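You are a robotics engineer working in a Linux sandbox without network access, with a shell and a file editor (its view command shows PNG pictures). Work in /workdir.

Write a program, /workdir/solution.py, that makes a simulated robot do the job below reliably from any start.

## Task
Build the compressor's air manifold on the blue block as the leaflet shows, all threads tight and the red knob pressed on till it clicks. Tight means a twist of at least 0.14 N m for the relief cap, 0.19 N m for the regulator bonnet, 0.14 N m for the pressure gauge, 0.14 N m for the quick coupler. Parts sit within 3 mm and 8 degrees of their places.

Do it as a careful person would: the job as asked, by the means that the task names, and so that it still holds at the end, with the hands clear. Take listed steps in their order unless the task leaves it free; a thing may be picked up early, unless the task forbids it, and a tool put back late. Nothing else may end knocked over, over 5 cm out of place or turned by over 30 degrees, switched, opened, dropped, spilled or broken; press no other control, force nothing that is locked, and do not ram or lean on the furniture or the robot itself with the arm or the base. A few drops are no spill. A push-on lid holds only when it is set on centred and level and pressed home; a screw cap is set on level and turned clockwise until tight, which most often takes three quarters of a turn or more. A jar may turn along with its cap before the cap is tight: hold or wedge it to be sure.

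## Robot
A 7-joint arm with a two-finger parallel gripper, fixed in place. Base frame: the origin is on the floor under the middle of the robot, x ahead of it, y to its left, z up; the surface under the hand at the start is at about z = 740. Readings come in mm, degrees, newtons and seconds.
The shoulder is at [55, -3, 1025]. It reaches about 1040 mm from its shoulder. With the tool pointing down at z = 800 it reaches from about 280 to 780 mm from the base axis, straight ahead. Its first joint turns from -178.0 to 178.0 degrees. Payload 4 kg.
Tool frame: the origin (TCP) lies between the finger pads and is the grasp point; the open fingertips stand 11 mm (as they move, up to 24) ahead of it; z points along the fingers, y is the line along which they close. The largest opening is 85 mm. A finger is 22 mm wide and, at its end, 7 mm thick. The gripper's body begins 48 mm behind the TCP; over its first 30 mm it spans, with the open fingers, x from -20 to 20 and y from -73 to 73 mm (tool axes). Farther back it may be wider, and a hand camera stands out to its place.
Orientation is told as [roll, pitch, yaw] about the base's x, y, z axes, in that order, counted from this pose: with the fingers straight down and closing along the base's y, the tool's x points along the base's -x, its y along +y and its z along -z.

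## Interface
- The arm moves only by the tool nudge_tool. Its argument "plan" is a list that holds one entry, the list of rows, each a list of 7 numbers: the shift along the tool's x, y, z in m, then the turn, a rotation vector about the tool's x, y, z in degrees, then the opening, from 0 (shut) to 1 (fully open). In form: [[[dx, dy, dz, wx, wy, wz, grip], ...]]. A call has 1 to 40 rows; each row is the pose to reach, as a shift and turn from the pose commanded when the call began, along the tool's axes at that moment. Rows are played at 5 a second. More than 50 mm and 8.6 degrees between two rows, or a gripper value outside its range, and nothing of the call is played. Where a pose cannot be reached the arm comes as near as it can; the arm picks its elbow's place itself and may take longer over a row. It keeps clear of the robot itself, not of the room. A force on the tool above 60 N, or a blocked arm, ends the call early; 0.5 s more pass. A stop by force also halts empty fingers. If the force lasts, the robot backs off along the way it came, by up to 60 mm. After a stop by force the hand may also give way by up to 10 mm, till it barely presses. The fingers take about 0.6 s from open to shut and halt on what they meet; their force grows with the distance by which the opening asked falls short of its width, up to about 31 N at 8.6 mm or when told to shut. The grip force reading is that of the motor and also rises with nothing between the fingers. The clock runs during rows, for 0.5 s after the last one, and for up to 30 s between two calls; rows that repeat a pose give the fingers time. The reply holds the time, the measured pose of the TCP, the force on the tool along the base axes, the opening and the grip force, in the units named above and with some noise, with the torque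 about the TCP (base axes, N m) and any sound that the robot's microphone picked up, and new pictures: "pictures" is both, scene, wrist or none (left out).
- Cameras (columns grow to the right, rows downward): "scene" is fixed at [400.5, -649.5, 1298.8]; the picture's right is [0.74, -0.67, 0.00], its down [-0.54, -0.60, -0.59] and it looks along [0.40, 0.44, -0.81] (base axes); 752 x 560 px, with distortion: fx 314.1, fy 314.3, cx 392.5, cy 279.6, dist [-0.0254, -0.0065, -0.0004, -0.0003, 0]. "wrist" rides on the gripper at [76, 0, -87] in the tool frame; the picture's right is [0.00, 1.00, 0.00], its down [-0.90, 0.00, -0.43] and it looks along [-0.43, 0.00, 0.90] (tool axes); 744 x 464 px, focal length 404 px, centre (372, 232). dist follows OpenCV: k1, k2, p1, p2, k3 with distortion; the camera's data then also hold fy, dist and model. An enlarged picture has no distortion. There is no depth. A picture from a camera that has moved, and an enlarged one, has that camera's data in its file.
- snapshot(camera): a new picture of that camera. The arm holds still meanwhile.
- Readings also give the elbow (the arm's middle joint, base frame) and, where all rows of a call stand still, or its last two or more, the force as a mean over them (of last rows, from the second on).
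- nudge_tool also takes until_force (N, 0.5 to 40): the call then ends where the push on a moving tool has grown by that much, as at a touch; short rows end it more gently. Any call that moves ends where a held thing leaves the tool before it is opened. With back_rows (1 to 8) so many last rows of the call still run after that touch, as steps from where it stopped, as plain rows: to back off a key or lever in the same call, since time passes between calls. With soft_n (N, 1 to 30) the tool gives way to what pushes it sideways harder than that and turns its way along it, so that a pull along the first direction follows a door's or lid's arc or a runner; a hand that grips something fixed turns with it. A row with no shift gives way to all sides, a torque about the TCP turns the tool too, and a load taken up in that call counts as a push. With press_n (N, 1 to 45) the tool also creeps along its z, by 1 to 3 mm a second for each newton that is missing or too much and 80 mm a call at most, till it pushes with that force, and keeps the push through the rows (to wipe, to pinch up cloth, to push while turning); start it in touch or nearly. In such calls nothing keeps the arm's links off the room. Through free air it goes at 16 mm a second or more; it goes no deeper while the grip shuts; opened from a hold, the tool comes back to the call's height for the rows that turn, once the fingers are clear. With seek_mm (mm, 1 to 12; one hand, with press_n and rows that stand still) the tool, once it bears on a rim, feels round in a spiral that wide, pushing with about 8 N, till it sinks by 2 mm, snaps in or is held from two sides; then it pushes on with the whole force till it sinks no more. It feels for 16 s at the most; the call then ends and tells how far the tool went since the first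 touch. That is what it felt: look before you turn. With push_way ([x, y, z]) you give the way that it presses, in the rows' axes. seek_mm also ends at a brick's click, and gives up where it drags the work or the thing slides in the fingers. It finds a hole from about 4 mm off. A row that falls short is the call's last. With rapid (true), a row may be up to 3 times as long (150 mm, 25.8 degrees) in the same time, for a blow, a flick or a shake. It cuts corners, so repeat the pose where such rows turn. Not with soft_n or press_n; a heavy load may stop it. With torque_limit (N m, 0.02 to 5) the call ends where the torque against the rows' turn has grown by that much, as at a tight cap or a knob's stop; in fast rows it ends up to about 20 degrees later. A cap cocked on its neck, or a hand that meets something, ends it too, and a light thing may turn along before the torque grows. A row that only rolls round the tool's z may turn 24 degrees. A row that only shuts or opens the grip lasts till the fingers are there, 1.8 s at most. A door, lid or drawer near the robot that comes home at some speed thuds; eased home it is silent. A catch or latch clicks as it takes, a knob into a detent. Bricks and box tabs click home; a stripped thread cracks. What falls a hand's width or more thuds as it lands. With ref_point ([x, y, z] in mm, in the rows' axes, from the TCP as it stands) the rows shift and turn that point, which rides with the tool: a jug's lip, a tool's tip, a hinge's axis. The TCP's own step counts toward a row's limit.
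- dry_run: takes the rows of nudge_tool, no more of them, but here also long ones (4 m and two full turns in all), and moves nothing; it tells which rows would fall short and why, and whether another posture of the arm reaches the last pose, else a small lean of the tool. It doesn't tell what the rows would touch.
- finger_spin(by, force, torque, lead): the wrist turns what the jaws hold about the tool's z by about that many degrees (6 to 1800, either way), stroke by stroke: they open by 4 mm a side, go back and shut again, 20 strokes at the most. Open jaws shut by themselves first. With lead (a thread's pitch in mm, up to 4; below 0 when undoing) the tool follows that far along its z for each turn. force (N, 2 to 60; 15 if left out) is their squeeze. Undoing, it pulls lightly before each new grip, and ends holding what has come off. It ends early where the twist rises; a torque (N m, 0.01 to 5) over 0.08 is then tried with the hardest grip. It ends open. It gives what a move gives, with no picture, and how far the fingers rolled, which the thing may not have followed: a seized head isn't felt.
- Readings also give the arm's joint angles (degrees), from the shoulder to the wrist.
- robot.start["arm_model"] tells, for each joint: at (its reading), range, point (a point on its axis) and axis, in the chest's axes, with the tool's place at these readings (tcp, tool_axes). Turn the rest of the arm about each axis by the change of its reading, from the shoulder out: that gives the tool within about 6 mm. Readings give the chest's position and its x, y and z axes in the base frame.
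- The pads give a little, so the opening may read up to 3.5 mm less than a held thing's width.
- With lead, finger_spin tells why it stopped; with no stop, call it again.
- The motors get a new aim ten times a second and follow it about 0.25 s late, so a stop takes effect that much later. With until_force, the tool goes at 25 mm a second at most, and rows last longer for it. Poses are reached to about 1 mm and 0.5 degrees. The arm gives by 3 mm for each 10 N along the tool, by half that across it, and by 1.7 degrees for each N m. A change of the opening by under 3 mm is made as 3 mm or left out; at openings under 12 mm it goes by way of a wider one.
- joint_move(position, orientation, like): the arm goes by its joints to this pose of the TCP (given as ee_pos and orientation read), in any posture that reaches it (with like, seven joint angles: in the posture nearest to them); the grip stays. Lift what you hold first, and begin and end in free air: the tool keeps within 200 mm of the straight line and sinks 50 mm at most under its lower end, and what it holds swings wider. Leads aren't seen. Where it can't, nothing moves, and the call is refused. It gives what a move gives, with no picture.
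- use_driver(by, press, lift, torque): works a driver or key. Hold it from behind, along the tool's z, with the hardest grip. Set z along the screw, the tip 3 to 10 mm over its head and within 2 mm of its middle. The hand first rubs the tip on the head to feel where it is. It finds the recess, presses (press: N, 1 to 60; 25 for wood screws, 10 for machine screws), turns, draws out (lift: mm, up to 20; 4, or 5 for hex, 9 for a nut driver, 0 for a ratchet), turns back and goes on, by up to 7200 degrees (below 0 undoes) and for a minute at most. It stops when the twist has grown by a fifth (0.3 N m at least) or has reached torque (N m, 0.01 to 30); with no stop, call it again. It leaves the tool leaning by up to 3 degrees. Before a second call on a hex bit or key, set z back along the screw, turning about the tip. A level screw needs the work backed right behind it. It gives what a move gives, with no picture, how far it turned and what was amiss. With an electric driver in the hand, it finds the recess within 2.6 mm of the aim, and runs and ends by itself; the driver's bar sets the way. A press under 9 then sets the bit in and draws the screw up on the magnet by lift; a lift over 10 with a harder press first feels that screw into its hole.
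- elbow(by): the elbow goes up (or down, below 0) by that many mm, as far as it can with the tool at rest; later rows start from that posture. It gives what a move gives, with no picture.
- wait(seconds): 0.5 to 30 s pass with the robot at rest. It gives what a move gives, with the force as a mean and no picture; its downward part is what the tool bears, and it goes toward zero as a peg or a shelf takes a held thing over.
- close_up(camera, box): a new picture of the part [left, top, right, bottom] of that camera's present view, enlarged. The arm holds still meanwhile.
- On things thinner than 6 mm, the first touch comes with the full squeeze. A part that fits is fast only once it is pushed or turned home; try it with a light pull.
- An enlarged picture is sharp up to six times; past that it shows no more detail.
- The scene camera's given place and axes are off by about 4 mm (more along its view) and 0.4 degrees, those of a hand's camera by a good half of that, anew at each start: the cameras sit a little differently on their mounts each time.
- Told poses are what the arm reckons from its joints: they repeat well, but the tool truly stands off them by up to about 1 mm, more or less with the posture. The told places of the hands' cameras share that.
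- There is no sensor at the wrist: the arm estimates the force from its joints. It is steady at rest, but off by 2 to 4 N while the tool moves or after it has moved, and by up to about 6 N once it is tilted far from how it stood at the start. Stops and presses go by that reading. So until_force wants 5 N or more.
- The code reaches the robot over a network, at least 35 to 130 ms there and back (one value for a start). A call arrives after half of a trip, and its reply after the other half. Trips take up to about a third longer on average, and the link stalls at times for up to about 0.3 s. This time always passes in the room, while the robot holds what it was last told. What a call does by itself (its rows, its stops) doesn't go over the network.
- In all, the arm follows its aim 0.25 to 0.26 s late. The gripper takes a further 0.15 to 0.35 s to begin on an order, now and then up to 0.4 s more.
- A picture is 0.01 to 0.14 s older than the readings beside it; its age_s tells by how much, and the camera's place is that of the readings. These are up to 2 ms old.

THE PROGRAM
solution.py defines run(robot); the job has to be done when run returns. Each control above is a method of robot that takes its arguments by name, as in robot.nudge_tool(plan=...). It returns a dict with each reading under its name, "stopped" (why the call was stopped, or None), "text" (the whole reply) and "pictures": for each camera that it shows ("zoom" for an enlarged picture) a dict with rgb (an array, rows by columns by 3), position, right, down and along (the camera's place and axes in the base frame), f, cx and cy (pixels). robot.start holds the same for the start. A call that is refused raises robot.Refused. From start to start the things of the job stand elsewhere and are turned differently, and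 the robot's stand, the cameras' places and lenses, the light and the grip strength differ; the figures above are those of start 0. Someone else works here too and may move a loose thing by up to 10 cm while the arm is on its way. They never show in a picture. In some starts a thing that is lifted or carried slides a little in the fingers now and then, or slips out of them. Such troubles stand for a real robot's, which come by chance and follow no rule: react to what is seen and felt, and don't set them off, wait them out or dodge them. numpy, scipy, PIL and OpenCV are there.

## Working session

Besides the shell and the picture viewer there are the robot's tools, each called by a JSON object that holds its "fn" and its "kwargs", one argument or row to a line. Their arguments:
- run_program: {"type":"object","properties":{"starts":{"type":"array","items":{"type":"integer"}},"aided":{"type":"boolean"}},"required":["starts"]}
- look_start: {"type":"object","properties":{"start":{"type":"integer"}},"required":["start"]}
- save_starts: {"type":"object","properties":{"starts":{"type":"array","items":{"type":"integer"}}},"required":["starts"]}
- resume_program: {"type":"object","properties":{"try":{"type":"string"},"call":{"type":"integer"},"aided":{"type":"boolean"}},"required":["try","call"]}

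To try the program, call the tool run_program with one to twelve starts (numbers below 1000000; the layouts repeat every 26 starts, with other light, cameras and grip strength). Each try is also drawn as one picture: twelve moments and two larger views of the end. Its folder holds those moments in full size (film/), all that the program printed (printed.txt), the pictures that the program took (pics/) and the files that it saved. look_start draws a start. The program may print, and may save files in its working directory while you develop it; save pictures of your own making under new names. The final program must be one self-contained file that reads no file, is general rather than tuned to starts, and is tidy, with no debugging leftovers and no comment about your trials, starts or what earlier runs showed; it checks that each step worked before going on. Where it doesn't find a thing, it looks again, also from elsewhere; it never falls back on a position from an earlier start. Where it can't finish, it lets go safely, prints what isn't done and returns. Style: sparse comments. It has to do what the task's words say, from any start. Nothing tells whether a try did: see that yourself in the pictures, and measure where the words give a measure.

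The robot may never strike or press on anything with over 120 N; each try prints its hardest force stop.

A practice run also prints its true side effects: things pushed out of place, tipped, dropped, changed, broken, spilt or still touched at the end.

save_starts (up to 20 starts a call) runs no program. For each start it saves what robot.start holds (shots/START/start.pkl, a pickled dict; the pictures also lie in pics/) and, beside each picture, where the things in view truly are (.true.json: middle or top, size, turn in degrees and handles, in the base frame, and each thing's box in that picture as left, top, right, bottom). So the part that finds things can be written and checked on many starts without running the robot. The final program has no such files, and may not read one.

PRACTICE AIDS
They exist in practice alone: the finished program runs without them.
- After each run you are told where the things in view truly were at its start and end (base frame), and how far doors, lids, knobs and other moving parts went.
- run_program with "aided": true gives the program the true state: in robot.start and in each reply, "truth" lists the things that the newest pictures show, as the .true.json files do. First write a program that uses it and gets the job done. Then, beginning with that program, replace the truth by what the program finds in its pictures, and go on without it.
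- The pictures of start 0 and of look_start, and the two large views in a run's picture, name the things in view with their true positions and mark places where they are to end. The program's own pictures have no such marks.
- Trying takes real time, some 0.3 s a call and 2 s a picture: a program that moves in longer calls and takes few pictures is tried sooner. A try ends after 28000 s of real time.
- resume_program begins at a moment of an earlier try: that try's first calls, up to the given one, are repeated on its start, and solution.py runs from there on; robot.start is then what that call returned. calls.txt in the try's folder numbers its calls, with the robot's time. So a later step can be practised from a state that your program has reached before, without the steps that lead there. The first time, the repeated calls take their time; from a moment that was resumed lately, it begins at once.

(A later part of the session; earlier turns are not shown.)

```bash
cd /workdir && ls && wc -l src/*.py && diff -r src src_039 | head -200
```

```text
__pycache__
build.sh
dev
final_027.py
final_032.py
pics
runs
shots
show_truth.py
solution.py
src
src_023
src_025
src_026
src_027
src_032
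src_039
start0
    98 src/00_head.py
    55 src/05_hand.py
   256 src/10_view.py
   150 src/15_parts.py
   338 src/20_world.py
   148 src/30_arm.py
   236 src/40_plan.py
   200 src/50_looking.py
   206 src/60_handling.py
   333 src/90_job.py
  2020 total
diff -r src/00_head.py src_039/00_head.py
3c3
< from itertools import chain, islice, product
---
> from itertools import islice, product
diff -r src/40_plan.py src_039/40_plan.py
107c107
<     lean, aside, depth = lattice(span(-45, 45, 15), span(-9, 9, 1.5), (2, 5)).T
---
>     lean, aside, depth = lattice(span(-30, 30, 15), span(-9, 9, 1.5), (2, 5)).T
122,138c122
< def presses(part, bench, arm):
<     """Yields poses with the shut fingertips bearing on the part's top, to drag it where no finger fits beside it."""
<     points = np.vstack(part.clouds())
<     height = points[:, 2].max()
<     spot = points[points[:, 2] > height - 2].mean(0) * [1, 1, 0] + Z * (height - 2.5)
<     yaws, pitches = lattice(np.arange(0, 360, 15.0), span(-56, 56, 14)).T
<     frames = np.array([tool_frame(*angles) for angles in zip(yaws, pitches)])
<     ats = spot - frames[..., 2] * tip_ahead(0) + frames[..., 0] * 11 * np.sign(pitches)[:, None]
<     cost = np.maximum(arm.strain(ats, frames), arm.strain(ats + Z * 55, frames))
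<     cost += (pitches / 55) ** 2 + 3 * abs(frames[..., 1] @ part.axis)
<     for index in np.argsort(cost)[:(cost < 10).sum()]:
<         grasp = Grasp(part, ats[index], frames[index], 0.0, 0.0)
<         if way_clear(bench, grasp.at, grasp.frame, grasp, [part]):
<             yield grasp
< 
< 
< def drag_way(part, grasp, bench, arm):
---
> def drag_way(part, grasp, bench):
140c124
<     outline, ways = np.vstack(part.clouds()), heading(np.arange(0, 360, 15.0)) * (40 if grasp.width else 55)
---
>     outline, ways = np.vstack(part.clouds()), heading(np.arange(0, 360, 15.0)) * 40
143,147c127,128
<     # A lying part that is only pressed on rolls out from under the fingers unless it goes lengthwise.
<     rolling = norm(np.cross(ways, part.axis)) * (not grasp.width and 30 < part.tilt < 150)
<     for index in np.argsort(ways @ unit(part.middle * [1, 1, 0]) / 8 + rolling - room[:, -1]):
<         end = grasp.at + ways[index]
<         if (room[index, -1] > room[index, 0] + 6 and room[index].min() > min(4, room[index, 0] - 0.3)
---
>     for index in np.argsort(ways @ unit(part.middle * [1, 1, 0]) / 8 - room[:, -1]):
>         if (room[index, -1] > room[index, 0] + 6 and room[index].min() > room[index, 0] - 0.3
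149c130
<                 and arm.strain(end + Z * HOVER, grasp.frame) < 10 and way_clear(bench, end, grasp.frame, grasp, [part])):
---
>                 and way_clear(bench, grasp.at + ways[index], grasp.frame, grasp, [part])):
diff -r src/60_handling.py src_039/60_handling.py
154,156c154,156
<         arm, bench = self.arm, self.bench
<         for grasp in chain(islice(grasps(part, pinches(part), bench, arm), 30), islice(presses(part, bench, arm), 30)):
<             way = drag_way(part, grasp, bench, arm)
---
>         arm = self.arm
>         for grasp in islice(grasps(part, pinches(part), self.bench, arm), 30):
>             way = drag_way(part, grasp, self.bench)
160c160
<                 arm.move(arm.aim + way + Z * (grasp.width > 0), step=3, rest=1, until_force=10)
---
>                 arm.move(arm.aim + way + Z, step=3, rest=1, until_force=10)
163c163
<                 bench.loose.append(part.moved((arm.at - start) * [1, 1, 0]))
---
>                 self.bench.loose.append(part.moved((arm.at - start) * [1, 1, 0]))
diff -r src/90_job.py src_039/90_job.py
237c237
<         rise = step.kind.length + 15
---
>         rise = step.kind.length + 10
243c243
<             if not arm.move(grip_point(step.standing(step.block, step.seat + 1.5)), step=4, rest=1, until_force=8):
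---
>             if not arm.move(grip_point(step.standing(step.block, step.home)), step=4, rest=1, until_force=8):
259c259
<             if begun and not top.turns and top.kind is not KNOB:
---
>             if begun and top.kind in (POPPET, PISTON) + SPRINGS:
```

```bash
cd /workdir && cat src/00_head.py src/05_hand.py src/30_arm.py
```

```text
"""Builds the air manifold: finds the block and the parts with the hand camera, then fits them in the leaflet's order."""
from functools import lru_cache
from itertools import chain, islice, product

import cv2
import numpy as np
from scipy import ndimage
from scipy.spatial import ConvexHull
from scipy.spatial.transform import Rotation

# Lengths are in mm, angles in degrees, forces in N, torques in N m.
X, Y, Z = np.eye(3)
TOOL_DOWN = np.diag([-1.0, 1.0, -1.0])
CAMERA_AT = np.array([76.0, 0.0, -87.0])
CAMERA_ALONG = np.array([-0.43, 0.0, 0.903])
UPPER_ARM, FOREARM, WRIST = 420.8, 314.3, 309.5
TABLE_GUESS = 740.0

BLOCK_HALF = np.array([152.5, 30.0])
BLOCK_HEIGHT = 36.0
RIM_HEIGHT = 14.0
# Ports: place along the block, height and radius of the mouth's edge.
PORTS = {
    'outer': (-127.5, 0.0, 7.97),
    'inner': (-77.6, 0.0, 7.97),
    'gauge': (-17.6, 0.0, 6.28),
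    'regulator': (58.4, RIM_HEIGHT, 19.65),
    'relief': (124.8, RIM_HEIGHT, 7.78),
}
TABLE, BRASS, RED, BLACK, WHITE, STEEL, COIL, WOOD, BLUE, KNOWN = range(10)


class Trouble(Exception):
    pass


def unit(v):
    v = np.asarray(v, float)
    return v / np.maximum(np.linalg.norm(v, axis=-1, keepdims=True), 1e-12)


def norm(v):
    return np.linalg.norm(v, axis=-1)


def rotation(vector):
    return Rotation.from_rotvec(np.array(vector, float), degrees=True).as_matrix()


def rotation_vector(matrix):
    return Rotation.from_matrix(matrix).as_rotvec(degrees=True)


def angle_between(a, b):
    return np.degrees(np.arccos(np.clip((unit(a) * unit(b)).sum(-1), -1, 1)))


def wrap(angle):
    return (angle + 180) % 360 - 180


def dot(a, b):
    return (a * b).sum(-1)


def over(value, limit):
    return np.maximum(value - limit, 0)


def heading(yaw):
    yaw = np.radians(yaw)
    return np.stack([np.cos(yaw), np.sin(yaw), np.zeros_like(yaw)], -1)


def yaw_of(v):
    return np.degrees(np.arctan2(v[..., 1], v[..., 0]))


def frame_along(z, near_x=None):
    z = unit(z)
    if near_x is None or norm(np.cross(z, near_x)) < 1e-6:
        near_x = X if abs(z[0]) < 0.9 else Y
    x = unit(near_x - z * (z @ near_x))
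    return np.column_stack([x, np.cross(z, x), z])


def tool_frame(yaw, pitch=0.0):
    return rotation(Z * yaw) @ TOOL_DOWN @ rotation(Y * pitch)


def lattice(*axes):
    return np.stack(np.meshgrid(*axes, indexing='ij'), -1).reshape(-1, len(axes))


def span(low, high, step):
    return np.linspace(low, high, max(2, int(np.ceil(abs(high - low) / step)) + 1))


# ---------------------------------------------------------------- the gripper's shape

def tip_ahead(gap):
    return 10.2 + 57.15 * (np.sqrt(1 - ((gap / 2 - 5) / 57.15) ** 2) - 0.755)


def finger_bars(gap):
    """One finger's links as bars in the tool's yz plane: both ends, half thickness, half width along x."""
    y, z = gap / 2, tip_ahead(gap)
    knuckle = np.interp(gap, (0, 43, 85), (55, 61, 62)), np.interp(gap, (0, 43, 85), (-63, -75, -87))
    return [((y + 3.5, z - 3.5), (y + 3.5, z - 34), 3.5, 11.0),
            ((y + 9.5, z - 9.5), (y + 9.5, z - 40), 3.5, 7.5),
            ((y + 8, z - 45), (y + 25.5, z - 51), 6.5, 14.0),
            ((y + 7.5, z - 44), (13, -77), 6.0, 19.5),
            ((y + 25.5, z - 51), knuckle, 6.5, 14.0)]


def finger_links(gap, grow=0.0, step=1e3):
    """Points on each link of both fingers, in the tool frame."""
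    links = []
    for start, end, thick, wide in finger_bars(gap):
        start, end = np.array([0, *start]), np.array([0, *end])
        along, length = unit(end - start), norm(end - start)
        thick, wide = thick + grow, wide + grow
        grid = lattice(span(-wide, wide, step), (-thick, thick), span(-thick, length + thick, step))
        points = start + grid @ np.array([X, np.cross(along, X), along])
        links += [points, points * [1, -1, 1]]
    return links



def box_faces(spans, step):
    points = lattice(*(span(low, high, step) for low, high in spans))
    return points[((points == points.min(0)) | (points == points.max(0))).any(1)]


@lru_cache(maxsize=None)
def hand_cloud(gap):
    """Points on the hand and wrist in the tool frame, and the room that each needs."""
    links = finger_links(gap, step=4.5)
    boxes = [((-15, 15), (-24, 24), (-70, -49)), ((-20, 20), (-42, 42), (-102, -72)), ((-55, -33), (-18, 18), (-118, -84)),
             ((38, 97), (-22, 22), (-118, -83)), ((38, 78), (-44, 44), (-166, -138))]
    groups = [(np.vstack(links[:4]), 0.8), (np.vstack(links[4:]), 2.5), (box_faces(boxes[0], 5), 2.5)]
    groups += [(box_faces(box, 9), 5.0) for box in boxes[1:]]
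    groups += [(circle(Z * z, 40, 24)[0], 6.0) for z in span(-95, -165, 12)]
    groups += [(circle(Z * z, 50, 20)[0], 12.0) for z in span(-185, -WRIST - 50, 20)]
    return np.vstack([points for points, _ in groups]), np.concatenate([np.full(len(points), need) for points, need in groups])


def fingertip_cloud(gap):
    z = tip_ahead(gap)
    half = np.vstack([lattice(span(-11, 11, 7.5), (gap / 2, gap / 2 + 7), (z, z - 14)),
                      lattice((-7.5, 0, 7.5), (gap / 2 + 13,), (z - 6, z - 20))])
    return np.vstack([half, half * [1, -1, 1]])

# ---------------------------------------------------------------- the arm

def split_lean(frame):
    """A tool frame as its lean from straight down (a rotation vector) and its yaw."""
    axis = np.cross(-Z, frame[:, 2])
    lean = unit(axis) * angle_between(-Z, frame[:, 2])
    return lean, float(yaw_of((rotation(-lean) @ frame @ TOOL_DOWN)[:, 0]))


def between(start, end, step, turn=8.4):
    """Poses in even steps after the start, up to the end."""
    shift, spin = end[0] - start[0], rotation_vector(start[1].T @ end[1])
    count = int(max(1, np.ceil(norm(shift) / step), np.ceil(norm(spin) / turn)))
    return [(start[0] + shift * k / count, start[1] @ rotation(spin * k / count)) for k in range(1, count + 1)]


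class Arm:
    def __init__(self, robot):
        self.robot = robot
        self.clicked, self.failed = False, []
        self.read(robot.start)
        self.sync()
        self.opening = min(self.gap, 85.0)
        self.mount = np.zeros(6)
        points = np.array(robot.start['arm_model']['point'])
        self.shoulder = robot.start['chest position'] + np.append(points[0, :2], points[1, 2])

    def read(self, reply):
        self.at = np.array(reply['ee_pos'], float)
        self.frame = Rotation.from_euler('xyz', reply['orientation'], degrees=True).as_matrix() @ TOOL_DOWN
        self.gap = reply['finger_gap']
        self.joints = np.array(reply['joint angles'], float)
        self.twist = reply['ft_torque'][2]
        heard = ' '.join(line for line in reply['text'].split('\n') if line.startswith('heard'))
        self.clicked |= 'snap' in heard or 'click' in heard
        return reply

    @property
    def flipped(self):
        """Whether the wrist is bent the wrong way, which leaves it little range."""
        return self.joints[5] < 0

    def sync(self):
        """Counts further rows from the measured pose."""
        self.aim, self.aim_frame = self.at.copy(), self.frame.copy()

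    def rows(self, poses, openings):
        rows, last = [], np.zeros(3)
        for (at, frame), opening in zip(poses, openings):
            turn = rotation_vector(self.aim_frame.T @ frame)
            last = min(turn, turn - 360 * unit(turn), key=lambda turn: norm(turn - last))
            rows.append([float(v) for v in (*((at - self.aim) @ self.aim_frame / 1000), *last, np.clip(opening / 85, 0, 1))])
        return rows

    def play(self, poses, openings=None, **options):
        """Runs the poses as rows; gives the reason if the call was stopped."""
        openings = openings or [self.opening] * len(poses)
        reply = self.read(self.robot.nudge_tool(plan=[self.rows(poses, openings)], **options))
        self.aim, self.aim_frame, self.opening = poses[-1][0].copy(), poses[-1][1], openings[-1]
        if reply['stopped']:
            self.sync()
        return reply['stopped']

    def off(self, at, frame):
        return max(norm(at - self.at), 2 * norm(rotation_vector(self.frame.T @ frame)))

    def follow(self, poses, step=48.0, **options):
        starts = [(self.aim, self.aim_frame)] + poses
        poses = [pose for start, end in zip(starts, poses) for pose in between(start, end, step)]
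        for k in range(0, len(poses), 20):
            stopped = self.play(poses[k:k + 20], **options)
            if stopped:
                return stopped

    def move(self, at, frame=None, step=45.0, rest=0, **options):
        return self.follow([(at, self.aim_frame if frame is None else frame)] * (1 + rest), step, **options)

    def settle(self, at, frame):
        """Takes out what the arm stands off the pose."""
        for _ in range(3):
            if norm(at - self.at) < 0.25 and norm(rotation_vector(self.frame.T @ frame)) < 0.25:
                break
            self.sync()
            self.move(at, frame, rest=1)

    def roll(self, angle):
        """Poses that turn the tool clockwise about its own axis, and a last one at rest."""
        count = int(max(1, np.ceil(abs(angle) / 22)))
        return [(self.aim, self.aim_frame @ rotation(Z * angle * min(1, k / count))) for k in range(1, count + 2)]

    def grip(self, opening):
        self.play([(self.aim, self.aim_frame)] * 2, [opening] * 2)

    def posture(self, at, frame):
        """With the elbow up: the wrist's distance from the shoulder, and the last three joints."""
        tool = frame[..., 2]
        wrist = at - WRIST * tool - self.shoulder
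        stretch, way = norm(wrist)[..., None], unit(wrist)
        side = unit(np.cross(Z, way))
        along = (UPPER_ARM ** 2 - FOREARM ** 2 + stretch ** 2) / (2 * stretch)
        forearm = wrist - way * along - np.cross(way, side) * np.sqrt(over(UPPER_ARM ** 2, along ** 2))
        hinge = unit(np.cross(forearm, tool))
        roll = np.degrees(np.arctan2(dot(hinge, frame[..., 0]), -dot(hinge, frame[..., 1])))
        return stretch[..., 0], angle_between(side, hinge), angle_between(forearm, tool), roll

    def ceiling(self, at, frame):
        """The greatest height that the tool reaches over these places."""
        wrist = at - WRIST * frame[..., 2] - self.shoulder
        return at[..., 2] - wrist[..., 2] + np.sqrt(over(726 ** 2, norm(wrist[..., :2]) ** 2))

    def strain(self, at, frame):
        """How awkward the poses are for the arm; from 10 on they are out of reach."""
        stretch, twist, bend, roll = self.posture(at, frame)
        terms = (over(stretch, 660) / 66, over(340, stretch) / 65, over(twist, 60) / 55,
                 over(bend, 96) / 16, over(40, bend) / 24, over(abs(roll), 60) / 100)
        return sum(np.where(term < 1, term ** 2, 10 * term) for term in terms)

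    def swing(self, start, end, roll):
        """Poses from start to end that turn the way the last joint's range allows; roll is that joint at the start."""
        (lean0, yaw0), (lean1, yaw1) = split_lean(start[1]), split_lean(end[1])
        bearings = yaw_of(np.array([start[0], end[0]]) - self.shoulder)
        turn = self.posture(*end)[3] - roll + wrap(bearings[1] - bearings[0])
        turn += wrap(yaw1 - yaw0 - turn)
        count = int(max(1, np.ceil(norm(end[0] - start[0]) / 45), np.ceil((abs(turn) + norm(lean1 - lean0)) / 8.3)))
        return [(start[0] + (end[0] - start[0]) * k, rotation(lean0 + (lean1 - lean0) * k) @ tool_frame(yaw0 + turn * k))
                for k in np.arange(1, count + 1) / count]

    def look(self, target=None, half=None):
        """The hand camera's picture, or the part of it that shows half mm round the target."""
        if target is None:
            picture = self.robot.snapshot(camera='wrist')['pictures']['wrist']
            self.lens = picture['f'], picture['cx'], picture['cy'], picture['rgb'].shape[1::-1]
            return View(picture, self.mount, self.gap)
        f, cx, cy, size = self.lens
        along = unit(CAMERA_ALONG)
        local = np.array([Y, np.cross(along, Y), along]) @ ((target - self.at) @ self.frame - CAMERA_AT) - self.mount[:3]
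        size = np.array(size, float)
        box = size * np.clip(2 * half * f / local[2] / size[1], 1 / 6, 1)
        corner = np.clip(local[:2] / local[2] * f + [cx, cy] - box / 2, 0, size - box)
        reply = self.robot.close_up(camera='wrist', box=[int(round(v)) for v in (*corner, *(corner + box))])
        return View(reply['pictures']['zoom'], self.mount, self.gap)


def camera_pose(target, distance, frame):
    """The tool's pose that puts the target in the middle of the hand camera's picture."""
    return target - frame @ (unit(CAMERA_ALONG) * distance + CAMERA_AT), frame
```

```bash
cd /workdir && cat src/40_plan.py src/60_handling.py
```

```text
# ---------------------------------------------------------------- planning grasps

HOVER = 35.0


def clearance(bench, at, frame, gap, skip=(), held=None):
    """The least room to spare between the hand, with what it holds, and the bench; a list of poses gives a list."""
    points, need = hand_cloud(round(gap))
    points = np.asarray(at)[..., None, :] + points @ np.swapaxes(frame, -1, -2)
    spare = (np.minimum(bench.room(points, skip, 40.0), points[..., 2] - bench.table) - need).min(-1)
    if held is not None:
        points = np.asarray(at)[..., None, :] + np.vstack(held.clouds()) @ np.swapaxes(frame, -1, -2)
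        spare = np.minimum(spare, np.minimum(bench.room(points, skip), points[..., 2] - bench.table).min(-1))
    return spare


class Grasp:
    """A pose of the tool at a part, the part's width there and how far the fingers open round it."""

    def __init__(self, part, at, frame, width, opening):
        self.at, self.frame, self.width, self.opening = at, frame, width, opening
        self.held = part.seen_from(at, frame)
        tips = at + fingertip_cloud(opening) @ frame.T
        self.hover = max(HOVER, np.vstack(part.clouds())[:, 2].max() + 6 - tips[:, 2].min())

    def follow(self, part):
        """The tool's pose for the part in a slightly different place."""
        before = self.held.carried_to(self.at, self.frame)
        frame = turn_onto(before.axis, part.axis) @ self.frame
        return part.middle - frame @ self.held.middle, frame

    def poses_for(self, target):
        """Poses of the tool, all round the vertical, that put the part's middle and tilt at the target's."""
        level = Y if abs(self.held.axis[1]) < 0.7 else X
        own = frame_along(self.held.axis, level)
        across = heading(np.arange(0, 360, 15.0))
        if 30 < target.tilt < 150:
            across = unit(np.cross(Z, target.axis)) * [[1], [-1]]
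        frames = np.array([frame_along(target.axis, way) @ own.T for way in across])
        return target.middle - frames @ self.held.middle, frames


def turn_onto(a, b):
    return rotation(unit(np.cross(a, b)) * angle_between(a, b))


def grip_point(part):
    return part.at(part.kind.tips) + Z * tip_ahead(part.kind.width)


def top_grasps(part):
    """Poses straight along an upright part's axis."""
    frames = np.array([tool_frame(yaw) for yaw in range(0, 360, 10)])
    return [(np.tile(grip_point(part), (len(frames), 1)), frames, part.kind.width, np.zeros(len(frames)))]


def side_grasps(part, tilt, shortest=17.5):
    """Poses with the pads on one step of the part, from which the part can be turned to the given tilt."""
    kind, choices = part.kind, []
    slants = np.arange(-180, 180, 7.5 if tilt < 45 else 15)
    slants = slants[abs(abs(slants) - tilt) < 63]
    spins = np.arange(0, 360, 15.0) if abs(part.axis[2]) > 0.8 else np.add.outer((90, 270), (0, -10, 10, -20, 20, -32, 32)).ravel()
    for step, (low, high, radius) in enumerate(zip(kind.bottoms, kind.tops, kind.radii)):
        if step != kind.hold and high - low < shortest:
            continue
        places = lattice(span(low + 4, high - 1, 2.5 if kind.length < 30 else 6), (0, -3.5, 3.5, -7, 7), (2.5, 4.5, 7, 11))
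        slant, spin, index = lattice(slants, spins, range(len(places))).T
        closing = heading(spin) @ frame_along(part.axis, Z).T
        angle = np.radians(slant)[:, None]
        along = np.sin(angle) * np.cross(closing, part.axis) - np.cos(angle) * part.axis
        down = along[:, 2] < -0.45
        (height, aside, depth), slant, closing, along = places[index[down].astype(int)].T, slant[down], closing[down], along[down]
        frames = np.stack([np.cross(closing, along), closing, along], -1)
        tip = tip_ahead(2 * radius)
        ats = part.at(height[:, None]) - aside[:, None] * frames[..., 0] - (tip - depth)[:, None] * along
        line = np.arange(low + 0.5, high)
        touch = (part.at(line[:, None]) - ats[:, None]) @ frames
        on_pad = (abs(touch[..., 0]) < 10) & (abs(touch[..., 2] - tip + 18) < 17)
        length = on_pad.sum(1)
        overhang = abs((on_pad * line).sum(1) / np.maximum(length, 1) - kind.length / 2)
        inset = np.minimum(11 - abs(touch[..., 0]), tip - touch[..., 2]).max(1)
        cost = over(min(14, high - low), length) / 4 + 10 * (length < 5) + overhang / 25 + abs(aside) / 7
        cost += over(min(8, 0.6 * radius), inset) / 1.5
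        cost += ((abs(slant) - tilt) / 50) ** 2 + 3 * abs(closing[:, 2]) + (step != kind.hold) / 4
        if tilt < 45:
            lowest = (ats + tip * along - part.foot) @ part.axis - 11 * abs(frames[..., 0] @ part.axis)
            cost += over(1.5, lowest) / 2 + 10 * (lowest < -1.7)
        choices.append((ats, frames, 2 * radius, cost))
    return choices


def end_grasps(part):
    """Poses with a pad on each end face of a lying part."""
    side, lean, aside, depth = lattice((-1, 1), span(-48, 48, 12), (0, -3, 3, -6, 6), (1, 3, 5, 8, 12)).T
    closing = side[:, None] * part.axis
    along = heading(lean + 180) @ frame_along(part.axis, Z).T
    frames = np.stack([np.cross(closing, along), closing, along], -1)
    width = part.kind.length
    ats = part.middle - aside[:, None] * frames[..., 0] - (tip_ahead(width) - depth)[:, None] * along
    return [(ats, frames, width, 4 + abs(aside) / 3 + over(8, depth) / 3)] if 60 < part.tilt < 120 else []


def pinches(part):
    """Poses with the pads on the part's outermost points along any level line, which is enough to drag it."""
    points, choices = np.vstack(part.clouds()), []
    lean, aside, depth = lattice(span(-45, 45, 15), span(-9, 9, 1.5), (2, 5)).T
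    for closing in heading(np.arange(0, 360, 7.5)):
        reach = points @ closing
        ends = np.array([points[reach < reach.min() + 0.3].mean(0), points[reach > reach.max() - 0.3].mean(0)])
        width, skew = np.ptp(reach), angle_between(ends[1] - ends[0], closing)
        if width < 80 and skew < 30:
            along = heading(lean + 180) @ frame_along(closing, Z).T
            frames = np.stack([np.cross(closing, along), np.tile(closing, (len(along), 1)), along], -1)
            ats = ends.mean(0) - aside[:, None] * frames[..., 0] - (tip_ahead(width) - depth)[:, None] * along
            touch = (ends - ats[:, None]) @ frames
            inset = np.minimum(11 - abs(touch[..., 0]), tip_ahead(width) - touch[..., 2]).min(1)
            choices.append((ats, frames, width, skew / 12 + over(5, inset) / 2 + 10 * (inset < 1)))
    return choices


def presses(part, bench, arm):
    """Yields poses with the shut fingertips bearing on the part's top, to drag it where no finger fits beside it."""
    points = np.vstack(part.clouds())
    height = points[:, 2].max()
    spot = points[points[:, 2] > height - 2].mean(0) * [1, 1, 0] + Z * (height - 2.5)
    yaws, pitches = lattice(np.arange(0, 360, 15.0), span(-56, 56, 14)).T
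    frames = np.array([tool_frame(*angles) for angles in zip(yaws, pitches)])
    ats = spot - frames[..., 2] * tip_ahead(0) + frames[..., 0] * 11 * np.sign(pitches)[:, None]
    cost = np.maximum(arm.strain(ats, frames), arm.strain(ats + Z * 55, frames))
    cost += (pitches / 55) ** 2 + 3 * abs(frames[..., 1] @ part.axis)
    for index in np.argsort(cost)[:(cost < 10).sum()]:
        grasp = Grasp(part, ats[index], frames[index], 0.0, 0.0)
        if way_clear(bench, grasp.at, grasp.frame, grasp, [part]):
            yield grasp


def drag_way(part, grasp, bench, arm):
    """The shift along the table that takes the gripped part farthest from all else, rather toward the robot, if any gains room."""
    outline, ways = np.vstack(part.clouds()), heading(np.arange(0, 360, 15.0)) * (40 if grasp.width else 55)
    paths = ways[:, None] * span(0, 1, 0.15)[:, None]
    room = bench.room(outline + paths[:, :, None], [part], 60.0).min(-1)
    # A lying part that is only pressed on rolls out from under the fingers unless it goes lengthwise.
    rolling = norm(np.cross(ways, part.axis)) * (not grasp.width and 30 < part.tilt < 150)
    for index in np.argsort(ways @ unit(part.middle * [1, 1, 0]) / 8 + rolling - room[:, -1]):
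        end = grasp.at + ways[index]
        if (room[index, -1] > room[index, 0] + 6 and room[index].min() > min(4, room[index, 0] - 0.3)
                and clearance(bench, grasp.at + paths[index], grasp.frame, grasp.width, [part]).min() > 0
                and arm.strain(end + Z * HOVER, grasp.frame) < 10 and way_clear(bench, end, grasp.frame, grasp, [part])):
            return ways[index]


def grasps(part, choices, bench, arm):
    """Yields those of the poses that the hand can take, the best first."""
    skip, ranked = [part], []
    for ats, frames, width, cost in choices:
        cost = cost + np.maximum(arm.strain(ats, frames), arm.strain(ats + Z * 55, frames))
        cost += (angle_between(frames[..., 2], -Z) / 55) ** 2
        cost += angle_between(frames[..., 0] * [1, 1, 0], arm.frame[:, 0] * [1, 1, 0]) / 600
        for failed in arm.failed:
            cost += 2 * (norm(ats - failed.at) < 8) * (abs(frames[..., 1] @ failed.frame[:, 1]) > 0.97)
        keep = np.argsort(cost)[:min(5000, (cost < 10).sum())]
        for opening in {min(85.0, max(15.0, width + extra)) for extra in (12, 7, 4)} if len(keep) else ():
            tips = np.vstack([fingertip_cloud(opening), fingertip_cloud(width)[::2]])
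            points = ats[keep, None] + tips @ np.swapaxes(frames[keep], 1, 2)
            room, height = bench.room(points, skip, 10.0).min(1), points[..., 2].min(1) - bench.table
            total = cost[keep] + 8 / np.maximum(room, 0.5) + 2.5 / np.maximum(height, 0.5) + 6 / (opening - width)
            ranked += [(total[k], ats[keep[k]], frames[keep[k]], width, opening) for k in np.nonzero((room > 0.8) & (height > 1.2))[0]]
    for cost, *pose in sorted(ranked, key=lambda entry: entry[0])[:500]:
        grasp = Grasp(part, *pose)
        if fits_round(grasp) and way_clear(bench, grasp.at, grasp.frame, grasp, skip):
            grasp.cost = cost
            yield grasp


def fits_round(grasp):
    """Whether only the pads meet the part, on the way down to it and when they shut."""
    points = hand_cloud(round(grasp.width + 1.5))[0]
    near = points[points[:, 2] > -75]
    if grasp.held.distance(near).min() < 0.2:
        return False
    points = hand_cloud(round(grasp.opening))[0]
    near = points[points[:, 2] > -75] + span(0, HOVER, 7)[:, None, None] * grasp.frame[2]
    return grasp.held.distance(near).min() > min(2.5, 0.4 * (grasp.opening - grasp.width))


def way_clear(bench, at, frame, grasp, skip):
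    """Whether the hand has room at the pose, shut and open, and straight above it."""
    if clearance(bench, at, frame, grasp.opening, skip) < 0 or clearance(bench, at, frame, grasp.width, skip) < 0:
        return False
    return clearance(bench, at + np.array([8, 18, HOVER, 50, 70])[:, None] * Z, frame, grasp.opening, skip).min() > 0


def placing(grasp, target, bench, arm, skip):
    """The easiest frame of the tool that puts the held part on the target."""
    ats, frames = grasp.poses_for(target)
    cost = arm.strain(ats, frames) + arm.strain(ats + Z * HOVER, frames) + 10 * (frames[:, 2, 2] > -0.4)
    cost += angle_between(frames[..., 1] * [1, 1, 0], grasp.frame[:, 1] * [1, 1, 0]) / 600
    for index in np.argsort(cost):
        if cost[index] < 10 and way_clear(bench, ats[index], frames[index], grasp, skip):
            return frames[index]


def route(bench, arm, at, frame, held=None):
    """The lowest path up, across and down to the pose that stays clear of everything."""
    home = bench.block.place([0, 120, 0])
    detours = [], [(home, tool_frame(yaw_of(home - arm.shoulder) + 180))]
    best, best_spare = None, -np.inf
    for detour, rise in product(detours, (0, 25, 50, 90, 140, 200, 280)):
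        level = max(arm.aim[2], at[2], bench.table + 40 + rise)
        stops = [(spot * [1, 1, 0] + Z * level, turned) for spot, turned in [(arm.aim, arm.aim_frame), *detour, (at, frame)]]
        across, roll = [], arm.joints[6]
        for start, end in zip(stops, stops[1:]):
            across += arm.swing(start, end, roll)
            roll = arm.posture(*end)[3]
        ats, frames = (np.array(column) for column in zip(stops[0], *across))
        ats[:, 2] = np.minimum(ats[:, 2], np.maximum(arm.ceiling(ats, frames), min(arm.aim[2], at[2])))
        stretch, _, bend, _ = arm.posture(ats, frames)
        path = list(zip(ats, frames))
        beyond = over(stretch, max(728, stretch[0])) + over(min(255, stretch[0]), stretch)
        beyond += over(bend, max(114, bend[0])) + over(min(18, bend[0], bend[-1]), bend) / 20
        ats = np.vstack([ats, (ats[1:] + ats[:-1]) / 2])
        spare = clearance(bench, ats, np.vstack([frames, frames[1:]]), max(arm.gap, arm.opening), held=held)
        moved = np.minimum(norm(ats - arm.aim), norm(ats - at))
        spare = (spare - np.minimum(14, 0.3 * moved)).min() - 10 * beyond.max()
        if spare > best_spare:
            rising = path[:1] * 2 if path[0][0][2] > arm.aim[2] + 1 else []
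            drop = path[-1][0][2] - at[2]
            sinking = [(at + Z * z, frame) for z in span(drop, 0, 40)] if drop > 1 else []
            best, best_spare = rising + path[1:] + sinking + [(at, frame)], spare
        if spare > 0:
            break
    if best_spare < -20:
        raise Trouble('no clear way for the arm')
    return best


# ---------------------------------------------------------------- handling parts

class Handler(Watcher):
    """Takes parts up, turns them over and sets them down."""

    def __init__(self, robot):
        super().__init__(robot)
        self.grasp = None

    def stages(self, part):
        """Two free spots, well apart, on the table between the robot and the block, the better first."""
        bench = self.bench
        local = lattice(span(-210, 210, 30), (130, 150, 170), (-BLOCK_HEIGHT,))
        spots = bench.block.place(local)
        room = np.full(len(spots), 150.0)
        for other in bench.loose:
            if other is not part:
                room = np.minimum(room, norm((spots - other.middle) * [1, 1, 0]) - other.reach)
        spots = spots[np.argsort(abs(local[:, 0]) / 5 + abs(local[:, 1] - 150) / 2 - room)]
        return spots[0], spots[norm(spots - spots[0]) > 85][0]

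    def plan(self, part, choices, targets, most=np.inf):
        """The best grasp, target and frame of the tool at the target."""
        for count, grasp in enumerate(grasps(part, choices, self.bench, self.arm)):
            if count > 40 or grasp.cost > most:
                return None
            for target in targets:
                frame = placing(grasp, target, self.bench, self.arm, [part])
                if frame is not None:
                    return grasp, target, frame

    def plan_staging(self, part, choosy=True):
        """A move that stands the part up in the open, or else lays it down there, or else brings it there on its head."""
        kind, spots, block = part.kind, self.stages(part), self.bench.block
        tilt = kind.tilts[0]

        def lying(drops, turns):
            # With its top toward the middle of the bench, a part leaves the hand most room to stand it up.
            return [Part.resting(kind, spot + Z * drop, lying_axis(tilt, block.yaw + turn + 180 * (block.local(spot)[0] > 0)))
                    for drop in drops for spot in spots for turn in turns]

        standing = [Part.standing(kind, spot + Z * drop) for drop in (0, 1.5, 3) for spot in spots]
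        inverted = [Part.resting(kind, spot, -Z) for spot in spots if part.tilt > 170 and norm(spot - part.middle) > 40]
        plan = self.plan(part, top_grasps(part), standing[:2]) if part.tilt < 10 else None
        return (plan or self.plan(part, side_grasps(part, 0), standing, 6.5 if choosy else np.inf)
                or self.plan(part, side_grasps(part, tilt), lying([0], [0]))
                or self.plan(part, side_grasps(part, tilt), lying([0], [180]))
                or self.plan(part, end_grasps(part), lying([0], [0, 180]))
                or self.plan(part, side_grasps(part, tilt, shortest=7), lying([0, 3.5, 7], [0, 180]))
                or inverted and self.plan(part, side_grasps(part, 180), inverted))

    def grip(self, part, grasp):
        """Goes down round the part and shuts the fingers; gives the part as it was last seen."""
        arm, bench, name = self.arm, self.bench, part.kind.name
        above = grasp.at + Z * grasp.hover
        if clearance(bench, above + span(0, 60, 20)[:, None] * Z, grasp.frame, 85, [part]).min() < 3:
            arm.grip(grasp.opening)
        self.go(above, grasp.frame)
        arm.settle(above, grasp.frame)
        view = arm.look(part.middle, part.reach + 10)
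        seen, agree = refine(part, bench, [view], part, (2, 1.5, 1, 0.7, 0.5))
        share = judge(seen, NO_SHIFT, [view], [bench.unexplained(view, [part])])[0][0]
        self.note('hover', share=share, agree=agree, part=part, seen=seen, view=view)
        if agree < 0.35 or agree + share < 0.5 or norm(seen.middle - part.middle) > 4:
            raise Trouble(f'the {name} is not where it was')
        at, frame = grasp.follow(seen)
        arm.play([(at + Z * grasp.hover, frame)] * 3, [grasp.opening] * 3)
        if arm.move(at + Z * 4, frame, step=6, until_force=8):
            arm.failed.append(grasp)
            raise Trouble(f'the fingers met something at the {name}')
        arm.settle(at + Z * 4, frame)
        arm.move(at, frame, step=2, rest=1, until_force=8)
        arm.grip(0)
        return seen

    def pick(self, part, grasp):
        """Takes the part and lifts it a little."""
        arm, seen = self.arm, self.grip(part, grasp)
        if abs(arm.gap - grasp.width + 0.5) > 3:
            arm.failed.append(grasp)
            raise Trouble(f'the grip on the {part.kind.name} is wrong')
        held = seen.seen_from(arm.at, arm.frame)
        axis = held.axis * [1, 0, 1] if abs(held.axis[1]) < 0.7 else Y * held.axis[1]
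        self.held, self.grasp = Part(part.kind, held.middle * [1, 0, 1], axis), grasp
        self.lose(part)
        arm.move(arm.aim + Z * 20, step=7, rest=1)
        self.check_hold()

    def note(self, *a, **k):
        pass

    def carried(self):
        return self.held.carried_to(self.arm.at, self.arm.frame)

    def holding(self):
        return self.held is not None and self.arm.gap > 3.5

    def check_hold(self):
        if not self.holding():
            raise Trouble(f'the {self.held.kind.name} slipped out')

    def look_at_held(self):
        """Corrects the held part's place in the hand, where it may have slid."""
        arm, part = self.arm, self.carried()
        self.check_hold()
        view = arm.look(part.middle, part.reach + 15)
        colours = [view.colours(self.bench.shade)]
        across = np.cross(arm.frame[:, 1], -Z)
        axes = frame_along(np.cross(across, arm.frame[:, 1]), across)
        # Only a tall part shows enough of itself to tell a shift along the pads from one down them.
        aside, doubt = (2.0, 0.3) if part.kind.length > 45 else (0.1 + 2 * norm(arm.frame[:2, 2]), 1.2)
        fits = [fit_part(part.moved(axes[:, 2] * slid), [view], (3, 2, 1.5, 1, 0.7, 0.5),
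                         (aside, 0.7, 2, 0.2, 0.05, 0.2), axes) for slid in (0, 3, 6, 10)]
        scores = [agree + judge(seen, NO_SHIFT, [view], colours)[0][0] - norm(seen.middle - part.middle) / 50 for seen, agree in fits]
        shift = (fits[np.argmax(scores)][0].middle - part.middle) @ axes
        seen = part.moved(axes @ (shift - np.clip(shift, (-doubt, 0, -1.2), (doubt, 0, 1.2))))
        self.note('held', view=view, part=part, seen=seen, shift=shift, scores=max(scores))
        self.held = seen.seen_from(arm.at, arm.frame)

    def pose_for(self, target, frame):
        """The tool's pose, as near this frame as may be, that puts the held part on the target."""
        frame = turn_onto(frame @ self.held.axis, target.axis) @ frame
        return target.middle - frame @ self.held.middle, frame

    def release(self, opening, rise=HOVER):
        arm = self.arm
        self.held = None
        arm.grip(opening)
        arm.move(arm.aim + Z * rise, step=9, rest=1)

    def set_down(self, target, frame):
        arm = self.arm
        at, frame = self.pose_for(target, frame)
        self.go(at + Z * 18, frame)
        self.look_at_held()
        at, frame = self.pose_for(target, frame)
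        arm.settle(at + Z * 15, frame)
        arm.move(at + Z * 4, step=3, until_force=8) or arm.move(at - Z * 1.5, step=0.8, rest=1, until_force=5)
        self.check_hold()
        self.bench.loose.append(Part.resting(target.kind, target.middle * [1, 1, 0] + Z * self.bench.table, target.axis))
        self.release(self.grasp.opening, self.grasp.hover)

    def carry(self, part, choosy=True):
        """Brings the part nearer to standing in the open; whether there was a way to."""
        plan = self.plan_staging(part, choosy)
        if plan:
            self.pick(part, plan[0])
            self.set_down(*plan[1:])
        return bool(plan)

    def drag(self, part):
        """Slides the part away from what hems it in; whether there was a way to."""
        arm, bench = self.arm, self.bench
        for grasp in chain(islice(grasps(part, pinches(part), bench, arm), 30), islice(presses(part, bench, arm), 30)):
            way = drag_way(part, grasp, bench, arm)
            if way is not None:
                self.grip(part, grasp)
                start = arm.at
                arm.move(arm.aim + way + Z * (grasp.width > 0), step=3, rest=1, until_force=10)
                self.note('drag', way=way, width=grasp.width, gap=arm.gap, went=arm.at - start)
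                self.lose(part)
                bench.loose.append(part.moved((arm.at - start) * [1, 1, 0]))
                self.release(grasp.opening, grasp.hover)
                return True
        return False

    def in_the_way(self, part):
        """The loose parts round this one, the nearest first, and whether it could be taken without them."""
        bench = self.bench
        loose, near = bench.loose, [other for other in bench.loose if other is not part and norm(other.middle - part.middle) < 130]
        bench.loose = [other for other in loose if other not in near]
        to_blame = bool(near and self.plan_staging(part))
        bench.loose = loose
        return sorted(near, key=lambda other: other.distance(part.core).min()), to_blame

    def stage(self, part, choosy=True):
        """Carries the part into the open; if it is hemmed in, takes a neighbour away or drags it free."""
        if self.carry(part, choosy):
            return
        neighbours, to_blame = self.in_the_way(part)
        if not to_blame and self.drag(part):
            return
        for other in neighbours:
            other = other in self.bench.loose and self.inspect(other)
            if other and (self.carry(other) or self.drag(other)):
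                return
        if not (part in self.bench.loose and self.drag(part)):
            raise Trouble(f'there is no way to take the {part.kind.name}')

    def free_hand(self):
        """After a trouble: sets down what the hand still holds and lifts the hand clear."""
        arm = self.arm
        if self.holding():
            part = self.carried()
            axis = Z if part.tilt < 45 else lying_axis(part.kind.tilts[0], yaw_of(part.axis))
            try:
                arm.move(arm.at + Z * 20, step=7)
                return self.set_down(Part.resting(part.kind, self.stages(None)[0], axis), arm.frame)
            except Trouble:
                if self.holding():
                    arm.move(arm.aim * [1, 1, 0] + Z * self.bench.table, step=2, until_force=6)
        if self.held is not None:
            self.last_seen[self.held.kind] = self.carried().middle
        self.release(max(arm.opening, min(85.0, arm.gap + 8)))
```

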